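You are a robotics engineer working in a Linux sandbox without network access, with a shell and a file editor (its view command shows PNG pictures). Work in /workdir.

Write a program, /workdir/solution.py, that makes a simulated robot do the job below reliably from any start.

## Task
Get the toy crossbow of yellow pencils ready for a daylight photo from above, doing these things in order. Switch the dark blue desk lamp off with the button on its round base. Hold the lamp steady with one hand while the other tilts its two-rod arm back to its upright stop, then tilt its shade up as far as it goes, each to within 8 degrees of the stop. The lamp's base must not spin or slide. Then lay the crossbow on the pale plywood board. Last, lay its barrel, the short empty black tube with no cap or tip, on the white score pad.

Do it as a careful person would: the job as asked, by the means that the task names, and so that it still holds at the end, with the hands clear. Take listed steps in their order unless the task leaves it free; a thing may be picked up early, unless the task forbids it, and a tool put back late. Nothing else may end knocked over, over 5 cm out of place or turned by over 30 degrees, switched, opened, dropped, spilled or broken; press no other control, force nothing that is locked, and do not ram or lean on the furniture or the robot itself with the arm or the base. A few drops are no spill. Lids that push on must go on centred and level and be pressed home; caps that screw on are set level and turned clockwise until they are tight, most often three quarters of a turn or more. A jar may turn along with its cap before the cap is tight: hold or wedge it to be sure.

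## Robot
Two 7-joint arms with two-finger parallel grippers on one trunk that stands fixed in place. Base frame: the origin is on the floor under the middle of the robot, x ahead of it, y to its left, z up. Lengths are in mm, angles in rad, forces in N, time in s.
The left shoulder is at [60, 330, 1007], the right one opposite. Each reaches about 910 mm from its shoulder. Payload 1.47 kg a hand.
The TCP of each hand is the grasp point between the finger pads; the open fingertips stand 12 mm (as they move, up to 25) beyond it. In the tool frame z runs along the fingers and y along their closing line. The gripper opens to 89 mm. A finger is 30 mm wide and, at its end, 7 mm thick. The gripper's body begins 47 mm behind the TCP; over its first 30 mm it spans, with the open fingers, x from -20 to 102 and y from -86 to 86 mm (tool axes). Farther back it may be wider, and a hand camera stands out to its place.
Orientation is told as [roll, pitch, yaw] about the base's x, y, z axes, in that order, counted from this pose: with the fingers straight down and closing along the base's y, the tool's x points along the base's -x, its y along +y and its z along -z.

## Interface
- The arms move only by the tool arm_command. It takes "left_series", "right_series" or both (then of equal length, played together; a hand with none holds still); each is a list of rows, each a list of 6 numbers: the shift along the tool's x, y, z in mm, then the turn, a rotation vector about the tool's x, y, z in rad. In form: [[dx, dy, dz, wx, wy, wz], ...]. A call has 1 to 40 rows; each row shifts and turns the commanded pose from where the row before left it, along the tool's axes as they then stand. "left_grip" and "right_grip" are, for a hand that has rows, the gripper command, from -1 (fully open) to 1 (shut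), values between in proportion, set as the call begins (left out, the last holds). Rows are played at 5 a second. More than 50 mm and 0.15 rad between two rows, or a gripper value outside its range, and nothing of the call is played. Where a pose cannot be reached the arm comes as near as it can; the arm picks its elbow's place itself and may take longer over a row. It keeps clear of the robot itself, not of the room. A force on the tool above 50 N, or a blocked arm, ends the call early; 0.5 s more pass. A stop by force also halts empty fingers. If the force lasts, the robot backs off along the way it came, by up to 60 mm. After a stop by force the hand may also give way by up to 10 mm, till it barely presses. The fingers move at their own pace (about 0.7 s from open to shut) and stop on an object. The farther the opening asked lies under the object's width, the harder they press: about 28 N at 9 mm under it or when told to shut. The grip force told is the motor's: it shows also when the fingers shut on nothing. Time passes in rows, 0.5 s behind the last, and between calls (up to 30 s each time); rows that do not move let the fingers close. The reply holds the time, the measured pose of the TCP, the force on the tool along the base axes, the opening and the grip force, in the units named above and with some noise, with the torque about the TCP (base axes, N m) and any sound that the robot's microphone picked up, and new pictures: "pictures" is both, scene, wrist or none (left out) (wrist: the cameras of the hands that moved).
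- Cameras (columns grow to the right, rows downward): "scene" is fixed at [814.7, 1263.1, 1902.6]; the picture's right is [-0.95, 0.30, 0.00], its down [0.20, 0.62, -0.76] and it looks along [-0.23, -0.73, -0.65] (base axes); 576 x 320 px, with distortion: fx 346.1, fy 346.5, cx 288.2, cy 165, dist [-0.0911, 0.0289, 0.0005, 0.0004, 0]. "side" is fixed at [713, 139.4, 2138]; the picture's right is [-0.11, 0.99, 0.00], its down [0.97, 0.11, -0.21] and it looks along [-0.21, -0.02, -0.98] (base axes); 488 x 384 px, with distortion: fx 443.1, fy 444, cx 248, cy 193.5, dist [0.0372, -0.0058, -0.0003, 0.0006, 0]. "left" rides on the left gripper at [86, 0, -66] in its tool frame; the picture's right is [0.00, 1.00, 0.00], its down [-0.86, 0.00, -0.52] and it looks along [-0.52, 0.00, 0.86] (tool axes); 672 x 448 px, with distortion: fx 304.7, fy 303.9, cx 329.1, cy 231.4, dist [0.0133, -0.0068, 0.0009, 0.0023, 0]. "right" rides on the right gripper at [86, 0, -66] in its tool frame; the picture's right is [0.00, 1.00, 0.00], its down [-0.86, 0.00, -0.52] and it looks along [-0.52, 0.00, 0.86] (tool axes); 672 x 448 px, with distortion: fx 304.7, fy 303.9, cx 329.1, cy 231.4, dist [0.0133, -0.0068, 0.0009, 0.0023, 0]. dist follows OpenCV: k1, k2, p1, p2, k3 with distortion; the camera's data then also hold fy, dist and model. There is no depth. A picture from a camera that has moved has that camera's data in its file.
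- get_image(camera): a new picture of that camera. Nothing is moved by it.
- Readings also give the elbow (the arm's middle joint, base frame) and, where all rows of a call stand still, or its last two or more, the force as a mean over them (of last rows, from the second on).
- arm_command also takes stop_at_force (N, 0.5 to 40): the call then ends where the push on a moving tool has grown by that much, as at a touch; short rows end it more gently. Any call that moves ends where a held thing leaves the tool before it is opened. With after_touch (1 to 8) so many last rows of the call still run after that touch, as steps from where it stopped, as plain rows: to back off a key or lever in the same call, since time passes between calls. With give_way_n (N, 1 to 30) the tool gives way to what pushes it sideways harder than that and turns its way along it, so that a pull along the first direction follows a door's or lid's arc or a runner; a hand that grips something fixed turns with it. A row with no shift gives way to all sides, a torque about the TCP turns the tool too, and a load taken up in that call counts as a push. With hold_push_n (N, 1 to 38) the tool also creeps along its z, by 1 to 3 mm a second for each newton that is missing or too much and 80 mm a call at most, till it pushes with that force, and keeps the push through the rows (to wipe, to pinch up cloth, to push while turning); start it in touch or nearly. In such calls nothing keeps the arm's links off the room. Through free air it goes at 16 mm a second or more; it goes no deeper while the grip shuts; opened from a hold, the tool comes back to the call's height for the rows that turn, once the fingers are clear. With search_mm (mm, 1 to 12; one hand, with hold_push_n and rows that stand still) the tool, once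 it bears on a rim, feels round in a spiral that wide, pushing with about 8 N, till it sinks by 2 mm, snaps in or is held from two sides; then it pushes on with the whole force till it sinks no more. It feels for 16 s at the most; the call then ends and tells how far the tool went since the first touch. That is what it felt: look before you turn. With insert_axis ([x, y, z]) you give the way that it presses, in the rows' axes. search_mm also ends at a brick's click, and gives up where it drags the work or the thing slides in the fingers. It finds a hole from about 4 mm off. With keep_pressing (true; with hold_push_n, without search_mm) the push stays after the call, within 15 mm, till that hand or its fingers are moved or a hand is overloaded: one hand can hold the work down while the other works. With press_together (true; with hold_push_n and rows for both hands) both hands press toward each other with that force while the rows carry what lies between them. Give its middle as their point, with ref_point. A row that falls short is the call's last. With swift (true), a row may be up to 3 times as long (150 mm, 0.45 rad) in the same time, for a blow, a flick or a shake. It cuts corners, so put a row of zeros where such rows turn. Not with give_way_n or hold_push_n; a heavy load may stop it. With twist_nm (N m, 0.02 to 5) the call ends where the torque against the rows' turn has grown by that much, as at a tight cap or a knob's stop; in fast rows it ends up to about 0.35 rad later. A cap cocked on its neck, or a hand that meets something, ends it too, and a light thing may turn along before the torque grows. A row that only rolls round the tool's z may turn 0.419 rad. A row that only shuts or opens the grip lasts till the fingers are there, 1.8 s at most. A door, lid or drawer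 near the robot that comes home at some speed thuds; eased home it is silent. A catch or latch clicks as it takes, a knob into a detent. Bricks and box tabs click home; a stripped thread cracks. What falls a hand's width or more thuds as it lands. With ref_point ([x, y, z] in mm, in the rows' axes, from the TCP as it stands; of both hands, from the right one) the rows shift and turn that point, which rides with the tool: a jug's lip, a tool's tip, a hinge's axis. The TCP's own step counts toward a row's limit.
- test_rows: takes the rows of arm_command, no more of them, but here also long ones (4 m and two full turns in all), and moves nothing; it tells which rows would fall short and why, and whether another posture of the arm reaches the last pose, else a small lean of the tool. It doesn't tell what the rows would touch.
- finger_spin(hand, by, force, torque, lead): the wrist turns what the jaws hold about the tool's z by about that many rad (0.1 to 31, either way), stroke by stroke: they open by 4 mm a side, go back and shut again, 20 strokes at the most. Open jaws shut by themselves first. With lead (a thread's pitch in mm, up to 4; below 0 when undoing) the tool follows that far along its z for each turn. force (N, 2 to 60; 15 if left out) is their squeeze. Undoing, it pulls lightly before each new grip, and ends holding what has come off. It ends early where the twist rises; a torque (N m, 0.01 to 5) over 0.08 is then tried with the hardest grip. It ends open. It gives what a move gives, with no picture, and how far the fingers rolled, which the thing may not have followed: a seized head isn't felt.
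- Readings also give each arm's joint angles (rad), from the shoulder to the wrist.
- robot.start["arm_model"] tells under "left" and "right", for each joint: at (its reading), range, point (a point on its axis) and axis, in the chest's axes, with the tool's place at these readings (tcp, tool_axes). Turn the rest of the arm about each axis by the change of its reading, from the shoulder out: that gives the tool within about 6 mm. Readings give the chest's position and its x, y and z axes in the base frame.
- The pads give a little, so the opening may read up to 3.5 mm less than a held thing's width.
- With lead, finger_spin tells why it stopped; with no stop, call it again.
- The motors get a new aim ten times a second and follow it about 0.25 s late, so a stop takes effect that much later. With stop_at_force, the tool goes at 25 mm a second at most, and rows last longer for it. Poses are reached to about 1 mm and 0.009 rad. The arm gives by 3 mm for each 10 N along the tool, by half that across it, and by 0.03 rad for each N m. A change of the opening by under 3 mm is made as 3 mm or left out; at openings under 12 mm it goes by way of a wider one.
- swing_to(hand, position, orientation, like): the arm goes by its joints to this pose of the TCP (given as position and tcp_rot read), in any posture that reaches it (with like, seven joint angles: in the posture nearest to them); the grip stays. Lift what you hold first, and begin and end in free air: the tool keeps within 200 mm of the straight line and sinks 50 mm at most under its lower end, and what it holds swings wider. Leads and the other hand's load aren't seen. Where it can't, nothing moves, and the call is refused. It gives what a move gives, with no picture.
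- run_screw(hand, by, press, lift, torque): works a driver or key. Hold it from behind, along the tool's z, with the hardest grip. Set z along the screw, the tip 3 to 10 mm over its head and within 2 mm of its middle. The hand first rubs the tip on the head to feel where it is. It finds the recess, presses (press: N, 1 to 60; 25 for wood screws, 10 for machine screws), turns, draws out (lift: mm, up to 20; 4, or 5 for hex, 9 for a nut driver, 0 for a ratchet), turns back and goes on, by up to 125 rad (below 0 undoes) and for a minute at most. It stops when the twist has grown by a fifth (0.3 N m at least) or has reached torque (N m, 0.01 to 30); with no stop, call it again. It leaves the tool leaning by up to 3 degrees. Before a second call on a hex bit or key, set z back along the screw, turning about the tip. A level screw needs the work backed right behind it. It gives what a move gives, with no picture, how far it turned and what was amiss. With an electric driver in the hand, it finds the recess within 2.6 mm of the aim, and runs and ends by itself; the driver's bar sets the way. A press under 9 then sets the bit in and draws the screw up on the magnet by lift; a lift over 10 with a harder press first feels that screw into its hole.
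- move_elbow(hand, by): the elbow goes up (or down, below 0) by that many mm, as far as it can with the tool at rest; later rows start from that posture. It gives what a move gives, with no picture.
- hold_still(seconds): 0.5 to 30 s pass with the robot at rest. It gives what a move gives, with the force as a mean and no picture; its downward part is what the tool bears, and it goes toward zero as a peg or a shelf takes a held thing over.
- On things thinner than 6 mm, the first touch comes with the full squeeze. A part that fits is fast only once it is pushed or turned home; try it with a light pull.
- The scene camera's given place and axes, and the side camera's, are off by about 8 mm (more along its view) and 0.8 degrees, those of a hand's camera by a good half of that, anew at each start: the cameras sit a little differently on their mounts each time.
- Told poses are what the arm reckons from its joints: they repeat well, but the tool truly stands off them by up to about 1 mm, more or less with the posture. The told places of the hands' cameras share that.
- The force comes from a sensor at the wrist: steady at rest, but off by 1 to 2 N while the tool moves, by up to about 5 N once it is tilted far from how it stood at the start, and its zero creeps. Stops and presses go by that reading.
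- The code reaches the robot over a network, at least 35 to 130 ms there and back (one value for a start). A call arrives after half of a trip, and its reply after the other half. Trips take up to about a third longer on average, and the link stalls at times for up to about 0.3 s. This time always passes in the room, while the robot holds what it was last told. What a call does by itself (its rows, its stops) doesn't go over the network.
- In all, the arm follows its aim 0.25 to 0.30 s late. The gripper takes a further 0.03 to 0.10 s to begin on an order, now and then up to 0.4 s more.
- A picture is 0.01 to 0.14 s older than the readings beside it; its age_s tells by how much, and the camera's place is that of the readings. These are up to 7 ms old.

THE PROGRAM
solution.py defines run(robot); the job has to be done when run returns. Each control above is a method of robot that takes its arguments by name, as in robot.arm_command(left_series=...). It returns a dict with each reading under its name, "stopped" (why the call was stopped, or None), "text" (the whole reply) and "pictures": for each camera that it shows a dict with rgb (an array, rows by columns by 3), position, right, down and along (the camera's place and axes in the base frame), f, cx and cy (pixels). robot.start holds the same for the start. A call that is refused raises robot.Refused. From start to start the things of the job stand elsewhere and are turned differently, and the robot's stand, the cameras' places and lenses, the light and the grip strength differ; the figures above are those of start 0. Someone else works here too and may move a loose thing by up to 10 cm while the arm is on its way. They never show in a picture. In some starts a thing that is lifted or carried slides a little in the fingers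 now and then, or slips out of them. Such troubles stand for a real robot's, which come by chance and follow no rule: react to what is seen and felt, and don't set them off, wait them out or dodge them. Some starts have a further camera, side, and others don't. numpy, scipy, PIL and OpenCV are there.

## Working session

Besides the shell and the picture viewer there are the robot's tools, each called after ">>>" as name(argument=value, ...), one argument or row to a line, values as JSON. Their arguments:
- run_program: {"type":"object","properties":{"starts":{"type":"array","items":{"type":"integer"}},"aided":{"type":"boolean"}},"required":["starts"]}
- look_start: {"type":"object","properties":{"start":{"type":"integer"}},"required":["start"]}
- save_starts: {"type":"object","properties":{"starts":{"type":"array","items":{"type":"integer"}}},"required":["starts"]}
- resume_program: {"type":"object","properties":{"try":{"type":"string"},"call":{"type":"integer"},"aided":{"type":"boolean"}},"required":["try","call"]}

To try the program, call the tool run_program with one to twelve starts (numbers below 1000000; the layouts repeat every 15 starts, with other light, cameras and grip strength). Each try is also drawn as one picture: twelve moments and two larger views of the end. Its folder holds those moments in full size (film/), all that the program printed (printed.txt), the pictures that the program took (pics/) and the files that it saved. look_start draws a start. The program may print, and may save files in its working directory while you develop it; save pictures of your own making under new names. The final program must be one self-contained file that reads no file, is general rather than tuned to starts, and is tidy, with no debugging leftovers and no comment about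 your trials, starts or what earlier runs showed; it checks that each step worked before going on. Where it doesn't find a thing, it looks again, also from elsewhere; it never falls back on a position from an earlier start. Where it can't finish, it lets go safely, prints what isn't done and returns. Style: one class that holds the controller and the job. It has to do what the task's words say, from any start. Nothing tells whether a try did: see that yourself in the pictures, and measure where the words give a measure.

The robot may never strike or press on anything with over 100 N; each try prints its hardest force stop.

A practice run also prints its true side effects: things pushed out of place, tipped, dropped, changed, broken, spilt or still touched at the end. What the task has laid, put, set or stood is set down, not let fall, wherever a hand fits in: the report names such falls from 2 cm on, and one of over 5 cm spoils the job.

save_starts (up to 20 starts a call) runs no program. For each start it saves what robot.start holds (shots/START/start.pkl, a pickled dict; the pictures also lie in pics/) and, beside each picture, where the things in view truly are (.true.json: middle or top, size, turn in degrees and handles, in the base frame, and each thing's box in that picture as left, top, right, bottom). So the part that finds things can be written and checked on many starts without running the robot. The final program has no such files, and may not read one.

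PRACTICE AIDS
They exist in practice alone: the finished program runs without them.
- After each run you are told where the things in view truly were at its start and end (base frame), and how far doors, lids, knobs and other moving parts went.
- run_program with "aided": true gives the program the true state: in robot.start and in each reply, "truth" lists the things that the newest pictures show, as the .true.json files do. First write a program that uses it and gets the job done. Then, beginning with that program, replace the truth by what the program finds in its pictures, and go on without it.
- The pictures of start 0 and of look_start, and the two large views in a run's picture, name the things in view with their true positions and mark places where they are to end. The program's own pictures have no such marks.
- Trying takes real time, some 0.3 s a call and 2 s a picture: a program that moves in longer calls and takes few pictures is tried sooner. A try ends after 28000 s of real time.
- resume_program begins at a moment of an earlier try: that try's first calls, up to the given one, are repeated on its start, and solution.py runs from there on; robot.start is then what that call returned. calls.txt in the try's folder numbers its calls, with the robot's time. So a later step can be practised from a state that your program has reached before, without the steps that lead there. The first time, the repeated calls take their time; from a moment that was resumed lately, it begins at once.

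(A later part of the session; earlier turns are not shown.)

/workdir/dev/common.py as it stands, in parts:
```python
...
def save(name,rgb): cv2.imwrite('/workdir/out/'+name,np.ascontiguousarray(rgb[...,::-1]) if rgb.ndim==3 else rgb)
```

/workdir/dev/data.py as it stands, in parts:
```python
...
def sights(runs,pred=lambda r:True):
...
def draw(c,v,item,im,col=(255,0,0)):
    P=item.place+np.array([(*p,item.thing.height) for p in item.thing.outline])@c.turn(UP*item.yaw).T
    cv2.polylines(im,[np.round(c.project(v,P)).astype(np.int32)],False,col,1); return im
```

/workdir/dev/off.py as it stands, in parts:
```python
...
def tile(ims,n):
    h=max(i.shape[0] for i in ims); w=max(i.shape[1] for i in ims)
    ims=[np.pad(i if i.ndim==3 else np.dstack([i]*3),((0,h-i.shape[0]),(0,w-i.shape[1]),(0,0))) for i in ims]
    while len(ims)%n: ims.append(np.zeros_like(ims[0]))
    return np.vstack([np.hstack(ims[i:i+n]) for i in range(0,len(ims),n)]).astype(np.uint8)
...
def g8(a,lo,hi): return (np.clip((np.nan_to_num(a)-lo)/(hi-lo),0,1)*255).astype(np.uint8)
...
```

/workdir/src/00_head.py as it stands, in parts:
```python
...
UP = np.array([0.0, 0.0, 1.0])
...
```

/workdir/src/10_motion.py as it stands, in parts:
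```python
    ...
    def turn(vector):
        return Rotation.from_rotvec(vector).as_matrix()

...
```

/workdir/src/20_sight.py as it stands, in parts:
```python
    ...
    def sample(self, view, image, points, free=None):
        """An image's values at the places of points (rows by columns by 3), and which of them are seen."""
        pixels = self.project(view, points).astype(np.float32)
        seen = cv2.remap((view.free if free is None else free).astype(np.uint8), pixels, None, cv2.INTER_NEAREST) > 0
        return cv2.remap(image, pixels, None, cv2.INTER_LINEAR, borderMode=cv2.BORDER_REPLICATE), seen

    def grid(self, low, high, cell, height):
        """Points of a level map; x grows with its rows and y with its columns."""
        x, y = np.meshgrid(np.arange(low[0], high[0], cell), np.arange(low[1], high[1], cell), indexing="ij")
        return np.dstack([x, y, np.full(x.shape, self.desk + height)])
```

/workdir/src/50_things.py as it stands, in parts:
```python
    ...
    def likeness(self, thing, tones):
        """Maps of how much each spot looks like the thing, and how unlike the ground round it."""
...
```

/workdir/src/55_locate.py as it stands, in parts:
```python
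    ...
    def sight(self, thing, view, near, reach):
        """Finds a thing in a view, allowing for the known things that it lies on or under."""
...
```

>>> run_program(
  starts=[17,23,24,28,29,20],
  aided=true,
)

```text
start 17: the program ran to its end; ended at 335 s after 175 calls; force stops 0; side effects: none; picture: runs/010_start17/film.png
truly, at the start (base frame, mm): lamp button middle [675.0, 208.0, 779.0], slid to -0.0 (shut 0.0, open 3.0); desk lamp middle [664.0, 278.0, 863.0], turned -89.0 degrees; lamp arm middle [657.0, 278.0, 1061.0], turned to 15.2 degrees (shut -25.0, open 35.0); lamp head middle [475.0, 276.0, 1161.0], turned to 0.0 degrees (shut -50.0, open 25.0); pencil crossbow middle [678.0, 547.0, 760.0], turned -90.0 degrees; plywood board middle [370.0, 405.0, 756.0], turned 150.0 degrees; pen barrel middle [544.0, 51.0, 754.0], turned -88.0 degrees; score pad middle [325.0, -16.0, 753.0], turned 64.0 degrees
truly, at the end (base frame, mm): lamp button middle [675.0, 208.0, 779.0], slid to -0.0 (shut 0.0, open 3.0); desk lamp middle [664.0, 278.0, 863.0], turned -89.0 degrees; lamp arm middle [738.0, 279.0, 1080.0], turned to -25.0 degrees (shut -25.0, open 35.0); lamp head middle [741.0, 280.0, 1323.0], turned to -50.0 degrees (shut -50.0, open 25.0); pencil crossbow middle [381.0, 396.0, 772.0], turned -29.0 degrees; plywood board middle [370.0, 405.0, 756.0], turned 150.0 degrees; pen barrel middle [325.0, -18.0, 760.0], turned -116.0 degrees; score pad middle [325.0, -16.0, 753.0], turned 64.0 degrees
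truly, parts that move: lamp button slides from 0 (shut) to 3 (open) mm: -0 at the start, -0 to 1.5 on the way, -0 at the end; lamp arm turns from -25 (shut) to 35 (open) degrees: 15.2 at the start, -25 to 15.8 on the way, -25 at the end; lamp head turns from -50 (shut) to 25 (open) degrees: 0 at the start, -50 to 0.4 on the way, -50 at the end; clothes peg trigger turns from 0 (shut) to 19 (open) degrees: -0 at the start, -0 to -0 on the way, -0 at the end; spring balance hook slides from 0 (shut) to 62 (open) mm: 0 at the start, 0 to 0 on the way, 0 at the end
    swi r t=335 p=[128.8, -637.7, 1180.0] F=[-0.1, 0.0, 0.2] w=88.4    dq=0.04
Done: the lamp is off and tilted back, and the crossbow and its barrel are laid out.

start 23: the program ran to its end; ended at 334 s after 170 calls; force stops 0; side effects: none; picture: runs/010_start23/film.png
truly, at the start (base frame, mm): lamp button middle [660.0, -340.0, 779.0], slid to -0.0 (shut 0.0, open 3.0); desk lamp middle [650.0, -270.0, 863.0], turned -90.0 degrees; lamp arm middle [644.0, -270.0, 1061.0], turned to 15.3 degrees (shut -25.0, open 35.0); lamp head middle [461.0, -269.0, 1161.0], turned to 0.0 degrees (shut -50.0, open 25.0); pencil crossbow middle [628.0, 47.0, 760.0], turned -90.0 degrees; plywood board middle [385.0, 45.0, 756.0], turned 85.0 degrees; pen barrel middle [331.0, -600.0, 754.0], turned -97.0 degrees; score pad middle [305.0, -276.0, 753.0], turned 114.0 degrees
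truly, at the end (base frame, mm): lamp button middle [660.0, -340.0, 779.0], slid to -0.0 (shut 0.0, open 3.0); desk lamp middle [650.0, -270.0, 863.0], turned -90.0 degrees; lamp arm middle [725.0, -270.0, 1080.0], turned to -25.0 degrees (shut -25.0, open 35.0); lamp head middle [727.0, -269.0, 1323.0], turned to -50.0 degrees (shut -50.0, open 25.0); pencil crossbow middle [382.0, 31.0, 772.0], turned -95.0 degrees; plywood board middle [385.0, 45.0, 756.0], turned 85.0 degrees; pen barrel middle [304.0, -276.0, 760.0], turned -67.0 degrees; score pad middle [305.0, -276.0, 753.0], turned 114.0 degrees
truly, parts that move: lamp button slides from 0 (shut) to 3 (open) mm: -0 at the start, -0 to 2.3 on the way, -0 at the end; lamp arm turns from -25 (shut) to 35 (open) degrees: 15.3 at the start, -25 to 15.8 on the way, -25 at the end; lamp head turns from -50 (shut) to 25 (open) degrees: 0 at the start, -50 to 0.4 on the way, -50 at the end; spring balance hook slides from 0 (shut) to 62 (open) mm: 0 at the start, 0 to 0 on the way, 0 at the end; clothes peg trigger turns from 0 (shut) to 19 (open) degrees: -0 at the start, -0 to -0 on the way, -0 at the end; clothes peg lever turns from 0 (shut) to 19 (open) degrees: -0 at the start, -0 to -0 on the way, -0 at the end; clothes peg lever turns from 0 (shut) to 19 (open) degrees: -0 at the start, -0 to -0 on the way, -0 at the end; kitchen scale tare button slides from 0 (shut) to 2 (open) mm: -0 at the start, -0 to -0 on the way, -0 at the end
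    swi r t=334 p=[128.7, -638.5, 1180.8] F=[0.4, -0.5, 0.2] w=88.9    dq=0.04
Done: the lamp is off and tilted back, and the crossbow and its barrel are laid out.

start 24: the program ran to its end; ended at 348 s after 184 calls; force stops 0; side effects: none; picture: runs/010_start24/film.png
truly, at the start (base frame, mm): lamp button middle [660.0, 260.0, 779.0], slid to -0.0 (shut 0.0, open 3.0); desk lamp middle [650.0, 330.0, 863.0], turned -90.0 degrees; lamp arm middle [644.0, 330.0, 1061.0], turned to 15.3 degrees (shut -25.0, open 35.0); lamp head middle [461.0, 331.0, 1161.0], turned to 0.0 degrees (shut -50.0, open 25.0); pencil crossbow middle [628.0, 647.0, 760.0], turned -90.0 degrees; plywood board middle [383.0, 641.0, 756.0], turned -13.0 degrees; pen barrel middle [370.0, -118.0, 754.0], turned 171.0 degrees; score pad middle [327.0, 390.0, 753.0], turned 14.0 degrees
truly, at the end (base frame, mm): lamp button middle [660.0, 260.0, 779.0], slid to -0.0 (shut 0.0, open 3.0); desk lamp middle [650.0, 330.0, 863.0], turned -90.0 degrees; lamp arm middle [725.0, 330.0, 1080.0], turned to -25.0 degrees (shut -25.0, open 35.0); lamp head middle [727.0, 331.0, 1323.0], turned to -50.0 degrees (shut -50.0, open 25.0); pencil crossbow middle [398.0, 636.0, 772.0], turned -13.0 degrees; plywood board middle [383.0, 641.0, 756.0], turned -13.0 degrees; pen barrel middle [325.0, 389.0, 760.0], turned -167.0 degrees; score pad middle [327.0, 390.0, 753.0], turned 14.0 degrees
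truly, parts that move: lamp button slides from 0 (shut) to 3 (open) mm: -0 at the start, -0 to 1.4 on the way, -0 at the end; lamp arm turns from -25 (shut) to 35 (open) degrees: 15.3 at the start, -25 to 15.8 on the way, -25 at the end; lamp head turns from -50 (shut) to 25 (open) degrees: 0 at the start, -50 to 0.4 on the way, -50 at the end; clothes peg trigger turns from 0 (shut) to 19 (open) degrees: -0 at the start, -0 to -0 on the way, -0 at the end; spring balance hook slides from 0 (shut) to 62 (open) mm: 0 at the start, 0 to 0 on the way, 0 at the end; kitchen scale tare button slides from 0 (shut) to 2 (open) mm: -0 at the start, -0 to -0 on the way, -0 at the end
    swi l t=348 p=[128.6, 638.9, 1181.3] F=[-0.4, 0.2, -0.1] w=88.3    dq=0.05
Done: the lamp is off and tilted back, and the crossbow and its barrel are laid out.

start 28: the program ran to its end; ended at 311 s after 165 calls; force stops 0; side effects: none; picture: runs/010_start28/film.png
truly, at the start (base frame, mm): lamp button middle [660.0, 60.0, 779.0], slid to -0.0 (shut 0.0, open 3.0); desk lamp middle [650.0, 130.0, 863.0], turned -90.0 degrees; lamp arm middle [644.0, 130.0, 1061.0], turned to 15.3 degrees (shut -25.0, open 35.0); lamp head middle [461.0, 131.0, 1161.0], turned to 0.0 degrees (shut -50.0, open 25.0); pencil crossbow middle [628.0, 447.0, 760.0], turned -90.0 degrees; plywood board middle [336.0, 393.0, 756.0], turned -58.0 degrees; pen barrel middle [286.0, -72.0, 754.0], turned -59.0 degrees; score pad middle [397.0, 132.0, 753.0], turned 29.0 degrees
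truly, at the end (base frame, mm): lamp button middle [660.0, 60.0, 779.0], slid to -0.0 (shut 0.0, open 3.0); desk lamp middle [650.0, 130.0, 863.0], turned -90.0 degrees; lamp arm middle [725.0, 130.0, 1080.0], turned to -25.0 degrees (shut -25.0, open 35.0); lamp head middle [727.0, 131.0, 1323.0], turned to -50.0 degrees (shut -50.0, open 25.0); pencil crossbow middle [344.0, 379.0, 772.0], turned -57.0 degrees; plywood board middle [336.0, 393.0, 756.0], turned -58.0 degrees; pen barrel middle [398.0, 134.0, 760.0], turned 29.0 degrees; score pad middle [397.0, 132.0, 753.0], turned 29.0 degrees
truly, parts that move: lamp button slides from 0 (shut) to 3 (open) mm: -0 at the start, -0 to 1 on the way, -0 at the end; lamp arm turns from -25 (shut) to 35 (open) degrees: 15.3 at the start, -25 to 15.8 on the way, -25 at the end; lamp head turns from -50 (shut) to 25 (open) degrees: 0 at the start, -50 to 0.5 on the way, -50 at the end; clothes peg trigger turns from 0 (shut) to 19 (open) degrees: -0 at the start, -0 to -0 on the way, -0 at the end; spring balance hook slides from 0 (shut) to 62 (open) mm: 0 at the start, 0 to 0 on the way, 0 at the end; kitchen scale tare button slides from 0 (shut) to 2 (open) mm: -0 at the start, -0 to -0 on the way, -0 at the end
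    swi l t=311 p=[128.4, 638.4, 1180.6] F=[0.3, -0.3, -0.3] w=88.5    dq=0.04
Done: the lamp is off and tilted back, and the crossbow and its barrel are laid out.

start 29: the program ran to its end; ended at 321 s after 172 calls; force stops 0; side effects: none; picture: runs/010_start29/film.png
truly, at the start (base frame, mm): lamp button middle [660.0, 160.0, 779.0], slid to -0.0 (shut 0.0, open 3.0); desk lamp middle [650.0, 230.0, 863.0], turned -90.0 degrees; lamp arm middle [644.0, 230.0, 1061.0], turned to 15.3 degrees (shut -25.0, open 35.0); lamp head middle [461.0, 231.0, 1161.0], turned to 0.0 degrees (shut -50.0, open 25.0); pencil crossbow middle [628.0, 547.0, 760.0], turned -90.0 degrees; plywood board middle [390.0, 531.0, 756.0], turned 114.0 degrees; pen barrel middle [429.0, -160.0, 754.0], turned 102.0 degrees; score pad middle [386.0, 235.0, 753.0], turned 179.0 degrees
truly, at the end (base frame, mm): lamp button middle [660.0, 160.0, 779.0], slid to -0.0 (shut 0.0, open 3.0); desk lamp middle [650.0, 230.0, 863.0], turned -90.0 degrees; lamp arm middle [725.0, 230.0, 1080.0], turned to -25.0 degrees (shut -25.0, open 35.0); lamp head middle [727.0, 231.0, 1323.0], turned to -50.0 degrees (shut -50.0, open 25.0); pencil crossbow middle [397.0, 511.0, 772.0], turned -65.0 degrees; plywood board middle [390.0, 531.0, 756.0], turned 114.0 degrees; pen barrel middle [380.0, 234.0, 760.0], turned 178.0 degrees; score pad middle [386.0, 235.0, 753.0], turned 178.0 degrees
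truly, parts that move: lamp button slides from 0 (shut) to 3 (open) mm: -0 at the start, -0 to 2.2 on the way, -0 at the end; lamp arm turns from -25 (shut) to 35 (open) degrees: 15.3 at the start, -25 to 15.8 on the way, -25 at the end; lamp head turns from -50 (shut) to 25 (open) degrees: 0 at the start, -50 to 0.4 on the way, -50 at the end; clothes peg trigger turns from 0 (shut) to 19 (open) degrees: -0 at the start, -0 to -0 on the way, -0 at the end; spring balance hook slides from 0 (shut) to 62 (open) mm: 0 at the start, 0 to 0 on the way, 0 at the end; kitchen scale tare button slides from 0 (shut) to 2 (open) mm: -0 at the start, -0 to -0 on the way, -0 at the end
    swi l t=321 p=[128.7, 638.0, 1180.4] F=[-0.2, 0.5, 0.4] w=88.8    dq=0.03
Done: the lamp is off and tilted back, and the crossbow and its barrel are laid out.

start 20: the program ran to its end; ended at 322 s after 166 calls; force stops 0; side effects: none; picture: runs/010_start20/film.png
truly, at the start (base frame, mm): lamp button middle [710.0, 110.0, 779.0], slid to -0.0 (shut 0.0, open 3.0); desk lamp middle [700.0, 180.0, 863.0], turned -90.0 degrees; lamp arm middle [694.0, 180.0, 1061.0], turned to 15.3 degrees (shut -25.0, open 35.0); lamp head middle [511.0, 181.0, 1161.0], turned to 0.0 degrees (shut -50.0, open 25.0); pencil crossbow middle [678.0, 497.0, 760.0], turned -90.0 degrees; plywood board middle [372.0, 602.0, 756.0], turned 22.0 degrees; pen barrel middle [517.0, -146.0, 754.0], turned 87.0 degrees; score pad middle [428.0, 247.0, 753.0], turned -127.0 degrees
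truly, at the end (base frame, mm): lamp button middle [710.0, 110.0, 779.0], slid to -0.0 (shut 0.0, open 3.0); desk lamp middle [700.0, 180.0, 863.0], turned -90.0 degrees; lamp arm middle [775.0, 180.0, 1080.0], turned to -25.0 degrees (shut -25.0, open 35.0); lamp head middle [777.0, 181.0, 1323.0], turned to -50.0 degrees (shut -50.0, open 25.0); pencil crossbow middle [358.0, 599.0, 772.0], turned -157.0 degrees; plywood board middle [372.0, 602.0, 756.0], turned 22.0 degrees; pen barrel middle [429.0, 248.0, 760.0], turned 53.0 degrees; score pad middle [428.0, 247.0, 753.0], turned -127.0 degrees; clothes peg trigger middle [300.0, 572.0, 783.0], turned to -0.0 degrees (shut 0.0, open 19.0)
truly, parts that move: lamp button slides from 0 (shut) to 3 (open) mm: -0 at the start, -0 to 1.6 on the way, -0 at the end; lamp arm turns from -25 (shut) to 35 (open) degrees: 15.3 at the start, -25 to 15.8 on the way, -25 at the end; lamp head turns from -50 (shut) to 25 (open) degrees: 0 at the start, -50 to 0.6 on the way, -50 at the end; clothes peg trigger turns from 0 (shut) to 19 (open) degrees: -0 at the start, -0 to -0 on the way, -0 at the end; spring balance hook slides from 0 (shut) to 62 (open) mm: 0 at the start, 0 to 0 on the way, 0 at the end
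    swi l t=322 p=[128.6, 638.3, 1181.1] F=[0.1, 0.1, 0.7] w=88.8    dq=0.05
Done: the lamp is off and tilted back, and the crossbow and its barrel are laid out.
```

```bash
cd /workdir; for s in 17 23 24 28 29 20; do echo == $s; grep -v "^    swi\|choose\|route\|^    arm" runs/010_start$s/log.txt | cut -c1-150 | sed -n '1,200p' | grep -v "hold_lamp\|release\|lamp_in_place\|press_button" ; done | head -150
```

```text
== 17
[0] find_lamp [0, 1, 2, 3] 664.4 271.3 yaw 179.5 lean 32.1 bend 64.3 match 0.39 | err 0.4 -6.7 yaw -1.5 lean -1.2 bend 2.7
[38] calib desk 749.2 [-0.17 -1.22  7.45  0.17  0.49 -0.21] [-1.05  4.06 -5.69  0.14  0.2   0.11]
[38] find_lamp [1, 2, 4, 6, 7, 9, 5, 8] 664.8 278.1 yaw 180.9 lean 33.3 bend 61.7 match 0.79 | err 0.8 0.1 yaw -0.1 lean 0.0 bend 0.1
[70] dimming -> 0.614102310501039
[75] switch_off -> 
[137] tilt_arm left -> True
[179] tilt_shade left -> 
[204] find_lamp [14, 15] 665.3 279.4 yaw 180.3 lean -6.4 bend 10.6 match 0.76 | err 1.3 1.4 yaw -0.7 lean 0.5 bend -1.0
[204] tilt_lamp -> 
[204] sight glimpses v5 board (371.4,404.6,749) yaw 149.6 match 1.00 seen 1.00 | err 1.4 -0.4 yaw -0.4
[204] sight glimpses v8 board (371.1,406.4,749) yaw 149.6 match 0.99 seen 0.67 | err 1.1 1.4 yaw -0.4
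[210] sight locate v16 board (367.8,405.9,749) yaw 149.4 match 0.99 seen 1.00 | err -2.2 0.9 yaw -0.6
[210] sight glimpses v5 crossbow (680.1,562.1,749) yaw 88.7 match 0.64 seen 0.99 | err 2.1 -2.9 yaw -1.3
[210] sight glimpses v8 crossbow (334.7,-428.4,749) yaw 0.0 match 0.00 seen 0.00 | err -343.3 -993.4 yaw -90.0
[214] sight locate v17 crossbow (678.0,564.5,749) yaw 88.9 match 0.74 seen 1.00 | err -0.0 -0.5 yaw -1.1
[214] plan_move ('left', {'flip': 3.141592653589793, 'lean': 0, 'roll': 0}, 'cost -0.26')
[220] sight pick_up v18 crossbow (677.6,564.1,749) yaw 88.7 match 0.76 seen 1.00 | err -0.4 -0.9 yaw -1.3
[228] pick_up -> True
[233] carry -> True
[234] sight carry_to_plate v19 board (361.1,409.2,749) yaw 149.8 match 0.96 seen 0.35 | err -8.9 4.2 yaw -0.2
[234] carry_to_plate -> True
[241] put_down -> 
[244] sight locate v20 board (368.3,406.0,749) yaw 150.2 match 0.93 seen 0.67 | err -1.7 1.0 yaw 0.2
[246] sight locate v21 crossbow (366.2,406.2,761) yaw 149.5 match 0.75 seen 1.00 | err 0.9 1.4 yaw -1.5
[246] lay -> True
[246] sight glimpses v5 score pad (218.4,534.0,749) yaw 77.6 match 0.23 seen 1.00 | err -106.6 550.0 yaw 13.6
[246] sight glimpses v8 score pad (325.3,-15.1,749) yaw 63.7 match 0.97 seen 1.00 | err 0.3 0.9 yaw -0.3
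[256] sight locate v22 score pad (325.4,-15.4,749) yaw 63.7 match 1.00 seen 1.00 | err 0.4 0.6 yaw -0.3
[256] sight glimpses v5 barrel (851.5,288.0,749) yaw 92.2 match 0.73 seen 0.70 | err 307.5 237.0 yaw 0.2
[256] sight glimpses v8 barrel (544.7,51.6,749) yaw 92.0 match 0.91 seen 1.00 | err 0.7 0.6 yaw 0.0
[266] sight locate v23 barrel (544.8,51.4,749) yaw 91.7 match 0.92 seen 1.00 | err 0.8 0.4 yaw -0.3
[266] plan_move ('left', {'flip': 0, 'lean': 0, 'roll': 0}, 'cost -0.50')
[271] sight pick_up v24 barrel (544.1,52.1,749) yaw 91.5 match 0.87 seen 1.00 | err 0.1 1.1 yaw -0.5
[280] pick_up -> True
[284] carry -> True
[284] sight carry_to_plate v25 score pad (324.7,-15.4,749) yaw 65.0 match 0.89 seen 0.69 | err -0.3 0.6 yaw 1.0
[284] carry_to_plate -> True
[291] put_down -> 
[302] sight locate v26 score pad (325.9,-15.3,749) yaw 63.5 match 0.99 seen 0.96 | err 0.9 0.7 yaw -0.5
[305] sight locate v27 barrel (326.1,-17.6,755) yaw 64.3 match 0.96 seen 1.00 | err 1.1 0.4 yaw 0.3
[305] lay -> True
[316] sight locate v28 board (367.3,406.5,749) yaw 149.8 match 0.94 seen 0.67 | err -2.7 1.5 yaw -0.2
[318] sight locate v29 crossbow (366.3,406.3,761) yaw 149.6 match 0.77 seen 1.00 | err 1.1 1.5 yaw -1.4
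[318] lay -> False
[328] sight locate v30 score pad (325.7,-15.1,749) yaw 62.8 match 0.99 seen 0.99 | err 0.7 0.9 yaw -1.2
[330] sight locate v31 barrel (326.3,-17.5,755) yaw 64.3 match 0.96 seen 1.00 | err 1.3 0.5 yaw 0.3
[330] lay -> False
Done: the lamp is off and tilted back, and the crossbow and its barrel are laid out.
[330] put_down -> 
== 23
[0] find_lamp [0, 1, 2, 3] 658.7 -271.6 yaw 179.8 lean 32.6 bend 62.5 match 0.40 | err 8.7 -1.6 yaw -0.2 lean -0.8 bend 0.9
[38] calib desk 750.9 [ 0.36  1.46  2.13 -0.18 -0.17 -0.03] [ 1.89 -5.68  4.82  0.07 -0.05  0.53]
[38] find_lamp [1, 2, 4, 6, 7, 9, 5, 8] 650.2 -271.0 yaw 179.9 lean 33.3 bend 62.1 match 0.79 | err 0.2 -1.0 yaw -0.1 lean -0.1 bend 0.5
[76] dimming -> 0.6542418617755175
[78] switch_off -> 
[144] tilt_arm right -> True
[185] tilt_shade right -> 
[214] find_lamp [14, 15] 649.2 -269.8 yaw 180.9 lean -7.1 bend 10.0 match 0.75 | err -0.8 0.2 yaw 0.9 lean -0.2 bend -1.6
[214] tilt_lamp -> 
[214] sight glimpses v5 board (489.8,-767.6,751) yaw 11.8 match 0.22 seen 0.46 | err 104.8 -812.6 yaw -73.2
[214] sight glimpses v8 board (384.9,43.9,751) yaw 84.6 match 1.00 seen 1.00 | err -0.1 -1.1 yaw -0.4
[221] sight locate v16 board (384.2,42.9,751) yaw 83.2 match 0.96 seen 1.00 | err -0.8 -2.1 yaw -1.8
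[221] sight glimpses v5 crossbow (429.8,57.8,763) yaw 0.0 match 0.00 seen 0.00 | err -198.2 -7.2 yaw -90.0
[221] sight glimpses v8 crossbow (628.2,61.5,751) yaw 88.9 match 0.69 seen 1.00 | err 0.2 -3.5 yaw -1.1
[225] sight locate v17 crossbow (629.1,60.5,751) yaw 88.7 match 0.81 seen 1.00 | err 1.1 -4.5 yaw -1.3
[225] plan_move ('left', {'flip': 0, 'lean': 0, 'roll': 0}, 'cost -0.56')
[231] sight pick_up v18 crossbow (629.1,57.9,751) yaw 90.0 match 0.59 seen 0.65 | err 1.1 -7.1 yaw 0.0
[240] pick_up -> True
[244] carry -> True
[245] sight carry_to_plate v19 board (385.0,42.9,751) yaw 84.6 match 0.81 seen 0.51 | err -0.0 -2.1 yaw -0.4
[245] carry_to_plate -> True
[252] put_down -> 
[256] sight locate v20 board (385.5,42.6,751) yaw 85.4 match 0.97 seen 0.61 | err 0.5 -2.4 yaw 0.4
[258] sight locate v21 crossbow (384.4,43.5,763) yaw 84.1 match 0.72 seen 1.00 | err 0.9 -5.5 yaw -0.9
[258] lay -> True
[258] sight glimpses v5 score pad (305.3,-274.8,751) yaw 113.9 match 1.00 seen 1.00 | err 0.3 1.2 yaw -0.1
[258] sight glimpses v8 score pad (306.5,-276.4,751) yaw 113.9 match 1.00 seen 1.00 | err 1.5 -0.4 yaw -0.1
[268] sight locate v22 score pad (305.1,-275.5,751) yaw 113.7 match 0.99 seen 1.00 | err 0.1 0.5 yaw -0.3
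[268] sight glimpses v5 barrel (332.7,-598.1,751) yaw 82.6 match 0.91 seen 1.00 | err 1.7 1.9 yaw -0.4
[268] sight glimpses v8 barrel (267.1,119.2,751) yaw 90.0 match 0.39 seen 1.00 | err -63.9 719.2 yaw 7.0
[272] sight locate v23 barrel (332.4,-599.1,751) yaw 83.5 match 0.96 seen 1.00 | err 1.4 0.9 yaw 0.5
[272] plan_move ('right', {'flip': 3.141592653589793, 'lean': 0, 'roll': 0}, 'cost -0.05')
[278] sight pick_up v24 barrel (330.9,-601.3,751) yaw 83.3 match 0.86 seen 1.00 | err -0.1 -1.3 yaw 0.3
[287] pick_up -> True
[292] carry -> True
[293] sight carry_to_plate v25 score pad (305.1,-274.3,751) yaw 113.7 match 0.98 seen 0.69 | err 0.1 1.7 yaw -0.3
[293] carry_to_plate -> True
[300] put_down -> 
[304] sight locate v26 score pad (304.8,-275.0,751) yaw 113.9 match 1.00 seen 0.94 | err -0.2 1.0 yaw -0.1
[306] sight locate v27 barrel (305.0,-275.6,757) yaw 113.9 match 0.94 seen 1.00 | err 1.0 0.4 yaw 0.9
[306] lay -> True
[317] sight locate v28 board (383.7,37.9,751) yaw 84.6 match 0.78 seen 0.72 | err -1.3 -7.1 yaw -0.4
[319] sight locate v29 crossbow (384.9,43.6,763) yaw 83.7 match 0.68 seen 1.00 | err 1.4 -5.4 yaw -1.3
[319] lay -> False
[328] sight locate v30 score pad (305.3,-275.6,751) yaw 113.7 match 1.00 seen 0.94 | err 0.3 0.4 yaw -0.3
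[330] sight locate v31 barrel (305.2,-275.5,757) yaw 113.1 match 0.94 seen 1.00 | err 1.2 0.5 yaw 0.1
[330] lay -> False
Done: the lamp is off and tilted back, and the crossbow and its barrel are laid out.
[330] put_down -> 
== 24
[0] find_lamp [0, 1, 2, 3] 649.2 335.8 yaw 180.3 lean 34.0 bend 59.5 match 0.40 | err -0.8 5.8 yaw 0.3 lean 0.6 bend -2.1
[39] calib desk 750.0 [-4.37  2.21 -3.97  0.06 -0.41 -0.21] [ 5.9   0.07  7.38  0.22 -0.09  0.41]
[39] find_lamp [1, 2, 4, 6, 7, 9, 5, 8] 650.2 329.9 yaw 180.0 lean 33.4 bend 61.9 match 0.80 | err 0.2 -0.1 yaw -0.0 lean -0.0 bend 0.3
[70] dimming -> 0.6307189018698409
[76] switch_off -> 
[140] tilt_arm left -> True
[176] tilt_shade left -> 
[203] find_lamp [14, 15] 650.3 330.9 yaw 179.1 lean -6.4 bend 10.5 match 0.74 | err 0.3 0.9 yaw -0.9 lean 0.5 bend -1.1
[203] tilt_lamp -> 
[203] sight glimpses v5 board (383.1,641.5,750) yaw 165.9 match 1.00 seen 1.00 | err 0.1 0.5 yaw -1.1
[203] sight glimpses v8 board (465.2,314.9,750) yaw 90.2 match 0.27 seen 0.65 | err 82.2 -326.1 yaw -76.8
[208] sight locate v16 board (382.8,642.0,750) yaw 165.9 match 1.00 seen 1.00 | err -0.2 1.0 yaw -1.1
[208] sight glimpses v5 crossbow (630.2,663.2,750) yaw 88.6 match 0.66 seen 1.00 | err 2.2 -1.8 yaw -1.4
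[208] sight glimpses v8 crossbow (304.0,-378.5,750) yaw 0.0 match 0.00 seen 0.00 | err -324.0 -1043.5 yaw -90.0
[212] sight locate v17 crossbow (628.8,663.8,750) yaw 88.7 match 0.76 seen 1.00 | err 0.8 -1.2 yaw -1.3
[212] plan_move ('left', {'flip': 0, 'lean': 0, 'roll': 0}, 'cost -0.17')
[219] sight pick_up v18 crossbow (628.8,663.0,750) yaw 88.7 match 0.71 seen 0.65 | err 0.8 -2.0 yaw -1.3
[228] pick_up -> True
[232] carry -> True
[233] sight carry_to_plate v19 board (381.7,642.0,750) yaw 167.6 match 0.91 seen 0.51 | err -1.3 1.0 yaw 0.6
[233] carry_to_plate -> True
[240] put_down -> 
[244] sight locate v20 board (383.7,641.8,750) yaw 166.1 match 0.95 seen 0.67 | err 0.7 0.8 yaw -0.9
[246] sight locate v21 crossbow (381.6,641.2,762) yaw 166.3 match 0.78 seen 1.00 | err 1.1 1.2 yaw -0.7
[246] lay -> True
[246] sight glimpses v5 score pad (327.9,391.0,750) yaw 13.9 match 1.00 seen 1.00 | err 0.9 1.0 yaw -0.1
[246] sight glimpses v8 score pad (326.9,390.6,750) yaw 14.3 match 0.99 seen 1.00 | err -0.1 0.6 yaw 0.3
[249] sight locate v22 score pad (327.3,390.8,750) yaw 13.9 match 1.00 seen 1.00 | err 0.3 0.8 yaw -0.1
[249] sight glimpses v5 barrel (267.2,481.4,750) yaw 88.1 match 0.32 seen 1.00 | err -102.8 599.4 yaw -82.9
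[249] sight glimpses v8 barrel (370.0,-114.9,750) yaw 173.9 match 0.82 seen 0.53 | err 0.0 3.1 yaw 2.9
[258] sight locate v23 barrel (370.5,-118.1,750) yaw 170.7 match 0.84 seen 1.00 | err 0.5 -0.1 yaw -0.3
[258] plan_move None
[258] plan_move ('right', {'flip': 3.141592653589793, 'lean': 0, 'roll': 0}, 'cost -0.54')
[264] sight pick_up v24 barrel (371.6,-117.4,750) yaw 171.1 match 0.83 seen 0.99 | err 1.6 0.6 yaw 0.1
[273] pick_up -> True
[277] carry -> True
[286] put_down -> 
[295] sight locate v25 score pad (326.7,390.1,750) yaw 13.3 match 0.98 seen 1.00 | err -0.3 0.1 yaw -0.7
[297] sight locate v26 barrel (347.0,136.3,750) yaw 171.1 match 0.87 seen 1.00 | err 1.0 -0.7 yaw 0.1
[297] plan_move ('left', {'flip': 3.141592653589793, 'lean': 0, 'roll': 0}, 'cost -0.33')
[303] sight pick_up v27 barrel (348.2,135.2,750) yaw 171.5 match 0.64 seen 1.00 | err 2.2 -1.8 yaw 0.5
[312] pick_up -> True
[316] carry -> True
[317] sight carry_to_plate v28 score pad (326.3,389.0,750) yaw 14.3 match 0.97 seen 0.69 | err -0.7 -1.0 yaw 0.3
[317] carry_to_plate -> True
[324] put_down -> 
[328] sight locate v29 score pad (327.2,389.9,750) yaw 13.7 match 0.98 seen 0.94 | err 0.2 -0.1 yaw -0.3
[330] sight locate v30 barrel (325.2,389.1,756) yaw 12.8 match 0.97 seen 1.00 | err 0.2 0.1 yaw -0.2
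[330] lay -> True
```

View /workdir/runs/010_start29/film.png

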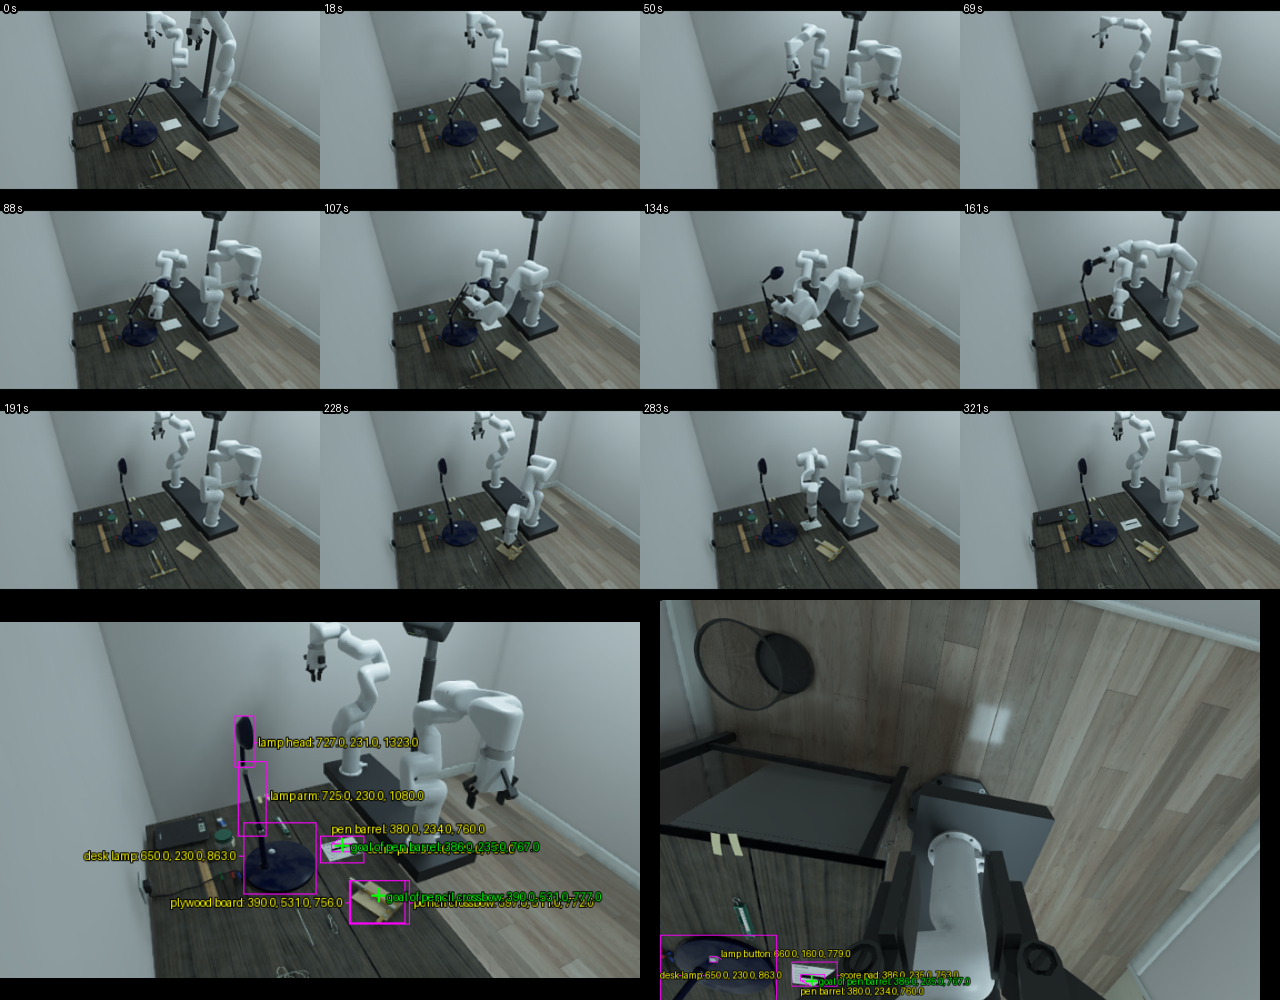

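```bash
cd /workdir && for s in 28 29 20; do echo == $s; grep -v "^    swi\|choose\|route\|^    arm" runs/010_start$s/log.txt | cut -c1-140 | grep -v "hold_lamp\|release\|lamp_in_place\|press_button\|glimpses\|-> $" ; done; grep -h "^    " runs/010_*/log.txt | grep -o "\['.*\]" | sed 's/[0-9.]\+/N/g' | sort | uniq -c | sort -rn | head -20
```

```text
== 28
[0] find_lamp [0, 1, 2, 3] 645.9 127.0 yaw 179.8 lean 35.3 bend 50.8 match 0.39 | err -4.1 -3.0 yaw -0.2 lean 1.9 bend -10.8
[30] calib desk 749.6 [ 4.17  2.1   3.06  0.03 -0.08 -0.38] [-2.33  4.62 -2.51 -0.01 -0.45 -0.17]
[30] find_lamp [1, 2, 4, 6, 7, 9, 5, 8] 650.3 130.1 yaw 179.9 lean 33.1 bend 62.3 match 0.82 | err 0.3 0.1 yaw -0.1 lean -0.3 bend 0.7
[67] dimming -> 0.6290040668100119
[132] tilt_arm left -> True
[200] find_lamp [14, 15] 650.7 132.2 yaw 180.0 lean -6.9 bend 14.2 match 0.80 | err 0.7 2.2 yaw 0.0 lean -0.0 bend 2.6
[206] sight locate v16 board (335.5,394.9,750) yaw 121.7 match 1.00 seen 1.00 | err -0.5 1.9 yaw -0.3
[210] sight locate v17 crossbow (628.4,464.7,750) yaw 88.7 match 0.76 seen 1.00 | err 0.4 -0.3 yaw -1.3
[210] plan_move ('left', {'flip': 3.141592653589793, 'lean': 0, 'roll': 0}, 'cost -0.46')
[215] sight pick_up v18 crossbow (628.4,465.4,750) yaw 88.4 match 0.74 seen 1.00 | err 0.4 0.4 yaw -1.6
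[224] pick_up -> True
[228] carry -> True
[229] sight carry_to_plate v19 board (332.1,401.3,750) yaw 121.7 match 0.90 seen 0.35 | err -3.9 8.3 yaw -0.3
[229] carry_to_plate -> True
[239] sight locate v20 board (335.3,393.9,750) yaw 121.9 match 0.99 seen 0.67 | err -0.7 0.9 yaw -0.1
[242] sight locate v21 crossbow (336.1,394.5,762) yaw 122.0 match 0.81 seen 1.00 | err 1.9 0.4 yaw -1.0
[242] lay -> True
[245] sight locate v22 score pad (397.4,133.9,750) yaw 29.1 match 0.99 seen 1.00 | err 0.4 1.9 yaw 0.1
[255] sight locate v23 barrel (286.8,-72.0,750) yaw 121.7 match 0.83 seen 1.00 | err 0.8 0.0 yaw 0.7
[255] plan_move ('right', {'flip': 0, 'lean': 0, 'roll': 0}, 'cost -0.23')
[260] sight pick_up v24 barrel (286.0,-70.1,750) yaw 121.3 match 0.82 seen 1.00 | err 0.0 1.9 yaw 0.3
[269] pick_up -> True
[274] carry -> True
[275] sight carry_to_plate v25 score pad (397.4,132.0,750) yaw 28.9 match 1.00 seen 0.67 | err 0.4 0.0 yaw -0.1
[275] carry_to_plate -> True
[293] sight locate v26 score pad (396.8,132.5,750) yaw 28.3 match 1.00 seen 0.94 | err -0.2 0.5 yaw -0.7
[295] sight locate v27 barrel (397.5,134.2,756) yaw 29.1 match 0.90 seen 1.00 | err -0.5 0.2 yaw 0.1
[295] lay -> True
[300] sight locate v28 board (336.1,393.3,750) yaw 121.7 match 1.00 seen 0.67 | err 0.1 0.3 yaw -0.3
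[302] sight locate v29 crossbow (336.9,392.7,762) yaw 122.0 match 0.79 seen 1.00 | err 2.7 -1.4 yaw -1.0
[302] lay -> False
[304] sight locate v30 score pad (396.5,132.3,750) yaw 28.1 match 1.00 seen 0.99 | err -0.5 0.3 yaw -0.9
[306] sight locate v31 barrel (397.3,134.0,756) yaw 29.3 match 0.95 seen 1.00 | err -0.7 -0.0 yaw 0.3
[306] lay -> False
Done: the lamp is off and tilted back, and the crossbow and its barrel are laid out.
== 29
[0] find_lamp [0, 1, 2, 3] 648.0 232.1 yaw 180.1 lean 32.6 bend 66.9 match 0.47 | err -2.0 2.1 yaw 0.1 lean -0.8 bend 5.3
[33] calib desk 750.3 [-2.26  0.17 -5.95 -0.41  0.04  0.45] [ 1.53 -3.75 -0.15 -0.11 -0.29  0.49]
[33] find_lamp [1, 2, 4, 6, 7, 9, 5, 8] 650.3 228.5 yaw 179.8 lean 33.4 bend 61.8 match 0.82 | err 0.3 -1.5 yaw -0.2 lean 0.0 bend 0.2
[66] dimming -> 0.6548930387943983
[134] tilt_arm left -> True
[200] find_lamp [14, 15] 650.4 229.7 yaw 179.7 lean -6.7 bend 11.1 match 0.77 | err 0.4 -0.3 yaw -0.3 lean 0.2 bend -0.5
[205] sight locate v16 board (391.9,528.9,750) yaw 113.7 match 1.00 seen 1.00 | err 1.9 -2.1 yaw -0.3
[210] sight locate v17 crossbow (630.8,562.3,750) yaw 88.6 match 0.74 seen 1.00 | err 2.8 -2.7 yaw -1.4
[210] plan_move ('left', {'flip': 3.141592653589793, 'lean': 0, 'roll': 0}, 'cost -0.43')
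[216] sight pick_up v18 crossbow (630.8,563.0,750) yaw 88.4 match 0.74 seen 1.00 | err 2.8 -2.0 yaw -1.6
[224] pick_up -> True
[228] carry -> True
[229] sight carry_to_plate v19 board (391.5,532.3,750) yaw 113.2 match 0.94 seen 0.33 | err 1.5 1.3 yaw -0.8
[229] carry_to_plate -> True
[240] sight locate v20 board (394.3,524.1,750) yaw 114.1 match 0.74 seen 0.69 | err 4.3 -6.9 yaw 0.1
[241] sight locate v21 crossbow (393.5,525.8,762) yaw 114.1 match 0.77 seen 1.00 | err 4.1 -1.5 yaw -0.9
[241] lay -> True
[245] sight locate v22 score pad (387.4,234.1,750) yaw -2.2 match 1.00 seen 1.00 | err 1.4 -0.9 yaw -1.2
[253] sight locate v23 barrel (835.9,279.1,750) yaw 86.1 match 0.47 seen 1.00 | err 406.9 439.1 yaw -15.9
[255] sight locate v24 barrel (806.0,292.0,750) yaw 93.0 match 0.34 seen 1.00 | err 377.0 452.0 yaw -9.0
[263] sight locate v25 barrel (429.2,-161.6,750) yaw 101.7 match 0.70 seen 1.00 | err 0.2 -1.6 yaw -0.3
[263] plan_move ('right', {'flip': 3.141592653589793, 'lean': 0, 'roll': 0}, 'cost -0.27')
[269] sight pick_up v26 barrel (429.9,-165.0,750) yaw 101.9 match 0.63 seen 1.00 | err 0.9 -5.0 yaw -0.1
[278] pick_up -> True
[283] carry -> True
[284] sight carry_to_plate v27 score pad (385.9,233.4,750) yaw 177.4 match 0.98 seen 0.72 | err -0.1 -1.6 yaw -1.6
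[284] carry_to_plate -> True
[302] sight locate v28 score pad (386.4,233.1,750) yaw 177.8 match 0.99 seen 0.94 | err 0.4 -1.9 yaw -0.2
[304] sight locate v29 barrel (380.8,232.5,756) yaw -2.2 match 0.89 seen 1.00 | err 0.8 -1.5 yaw -0.2
[304] lay -> True
[307] sight locate v30 board (391.0,529.9,750) yaw 113.5 match 1.00 seen 0.58 | err 1.0 -1.1 yaw -0.5
[309] sight locate v31 board (393.4,524.8,750) yaw 114.4 match 0.78 seen 0.67 | err 3.4 -6.2 yaw 0.4
[311] sight locate v32 crossbow (392.9,524.4,762) yaw 113.7 match 0.77 seen 1.00 | err 3.5 -2.9 yaw -1.3
[311] lay -> False
[314] sight locate v33 score pad (386.5,234.4,750) yaw -1.1 match 1.00 seen 0.97 | err 0.5 -0.6 yaw 0.9
[316] sight locate v34 barrel (380.5,233.0,756) yaw 178.0 match 0.93 seen 1.00 | err 0.5 -1.0 yaw -0.0
[316] lay -> False
Done: the lamp is off and tilted back, and the crossbow and its barrel are laid out.
== 20
[0] find_lamp [0, 1, 2, 3] 706.5 175.3 yaw 178.4 lean 33.8 bend 59.8 match 0.38 | err 6.5 -4.7 yaw -1.6 lean 0.4 bend -1.8
[35] calib desk 750.8 [-3.4   2.46  5.23  0.4   0.44  0.22] [ -1.54  -2.47 -10.03  -0.05   0.7   -0.28]
[35] find_lamp [1, 2, 4, 6, 7, 9, 5, 8] 700.5 179.5 yaw 179.8 lean 33.4 bend 62.0 match 0.82 | err 0.5 -0.5 yaw -0.2 lean 0.0 bend 0.4
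[66] dimming -> 0.6279833515873179
[133] tilt_arm left -> True
[202] find_lamp [14, 15] 700.4 179.0 yaw 179.7 lean -6.6 bend 13.6 match 0.79 | err 0.4 -1.0 yaw -0.3 lean 0.3 bend 2.0
[208] sight locate v16 board (372.4,602.2,751) yaw 22.0 match 0.99 seen 1.00 | err 0.4 0.2 yaw 0.0
[213] sight locate v17 crossbow (679.2,512.9,751) yaw 88.4 match 0.79 seen 1.00 | err 1.2 -2.1 yaw -1.6
[213] plan_move ('left', {'flip': 3.141592653589793, 'lean': 0, 'roll': 0}, 'cost -0.15')
[220] sight pick_up v18 crossbow (678.8,512.9,751) yaw 88.7 match 0.75 seen 1.00 | err 0.8 -2.1 yaw -1.3
[229] pick_up -> True
[233] carry -> True
[234] sight carry_to_plate v19 board (378.1,605.2,751) yaw 21.9 match 0.98 seen 0.33 | err 6.1 3.2 yaw -0.1
[234] carry_to_plate -> True
[245] sight locate v20 board (372.2,602.3,751) yaw 21.9 match 0.96 seen 0.67 | err 0.2 0.3 yaw -0.1
[246] sight locate v21 crossbow (373.5,603.9,763) yaw 22.3 match 0.63 seen 1.00 | err -1.1 -2.2 yaw -0.7
[246] lay -> True
[250] sight locate v22 score pad (428.7,247.8,751) yaw 53.0 match 1.00 seen 1.00 | err 0.7 0.8 yaw 0.0
[261] sight locate v23 barrel (516.8,-145.5,751) yaw 87.6 match 0.90 seen 1.00 | err -0.2 0.5 yaw 0.6
[261] plan_move ('right', {'flip': 3.141592653589793, 'lean': 0, 'roll': 0}, 'cost -0.29')
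[267] sight pick_up v24 barrel (515.6,-145.9,751) yaw 87.2 match 0.86 seen 1.00 | err -1.4 0.1 yaw 0.2
[276] pick_up -> True
[282] carry -> True
[283] sight carry_to_plate v25 score pad (427.9,249.3,751) yaw 53.7 match 0.93 seen 0.72 | err -0.1 2.3 yaw 0.7
[283] carry_to_plate -> True
[301] sight locate v26 score pad (429.2,247.6,751) yaw 51.9 match 0.99 seen 0.96 | err 1.2 0.6 yaw -1.1
[303] sight locate v27 barrel (429.8,248.3,757) yaw 53.5 match 0.96 seen 1.00 | err 0.8 0.3 yaw 0.5
[303] lay -> True
[308] sight locate v28 board (373.1,602.0,751) yaw 22.1 match 0.99 seen 0.67 | err 1.1 0.0 yaw 0.1
[310] sight locate v29 crossbow (374.7,604.7,763) yaw 23.0 match 0.56 seen 1.00 | err 0.2 -1.3 yaw 0.0
[310] lay -> False
[314] sight locate v30 score pad (428.9,246.6,751) yaw 53.1 match 0.98 seen 0.97 | err 0.9 -0.4 yaw 0.1
[317] sight locate v31 barrel (431.1,247.3,757) yaw 53.1 match 0.94 seen 1.00 | err 2.1 -0.7 yaw 0.1
[317] lay -> False
Done: the lamp is off and tilted back, and the crossbow and its barrel are laid out.
     22 ['stopped in row N (left hand): FORCE']
     16 ['stopped in row N (right hand): FORCE']
      6 ['heard: click', 'stopped in row N (right hand): FORCE']
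```

```bash
cd /workdir/dev && cat > t12.py <<'E'
from data import *
ims=[]
for run,n,thing in (('010_start29',23,'barrel'),('010_start29',24,'barrel'),('010_start20',29,'crossbow'),('010_start29',26,'barrel')):
    for c,v,r in sights([run],lambda r:r['view']==n and r['thing']==thing):
        s=c.sight(r.thing,v,r.near,r.reach)
        im=np.clip(v.rgb*1.6,0,255).astype(np.uint8); ims.append(draw(c,v,s,im.copy()) if thing=='x' else im)
        g=c.grid(s.place[:2]-168,s.place[:2]+168,.75,s.place[2]-c.desk+s.thing.height).swapaxes(0,1)
        g2=c.grid(s.place[:2]-168,s.place[:2]+168,1.5,s.place[2]-c.desk+s.thing.height).swapaxes(0,1)
        to,seen=c.sample(v,v.tones,g2); own,busy=c.likeness(s.thing,to*seen[...,None])
        m=cv2.resize(np.dstack([g8(own,0,1),g8(busy,0,1),g8(busy,0,1)]),None,fx=2,fy=2,interpolation=0)
        P=(np.array([(*p,0) for p in s.thing.outline])@c.turn(UP*s.yaw).T)[:,:2]/.75+224
        cv2.polylines(m,[np.round(P).astype(np.int32)],False,(0,255,0),1)
        ims.append(np.hstack([np.clip(c.sample(v,v.rgb,g)[0]*1.6,0,255).astype(np.uint8),m])); print(run,n,s.match)
save('t12.png',cv2.resize(tile(ims,2),None,fx=.85,fy=.85,interpolation=cv2.INTER_AREA))
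E
python3 t12.py
```

```text
[253] sight <module> v23 barrel (835.9,279.1,750) yaw 86.1 match 0.47 seen 1.00 | err 406.9 439.1 yaw -15.9
010_start29 23 0.4743802271507405
[255] sight <module> v24 barrel (806.0,292.0,750) yaw 93.0 match 0.34 seen 1.00 | err 377.0 452.0 yaw -9.0
010_start29 24 0.3412258981002702
[310] sight <module> v29 crossbow (374.7,604.7,763) yaw 23.0 match 0.56 seen 1.00 | err 0.2 -1.3 yaw 0.0
010_start20 29 0.555802990992864
[269] sight <module> v26 barrel (429.9,-165.0,750) yaw 101.9 match 0.63 seen 1.00 | err 0.9 -5.0 yaw -0.1
010_start29 26 0.6349957121743097
```

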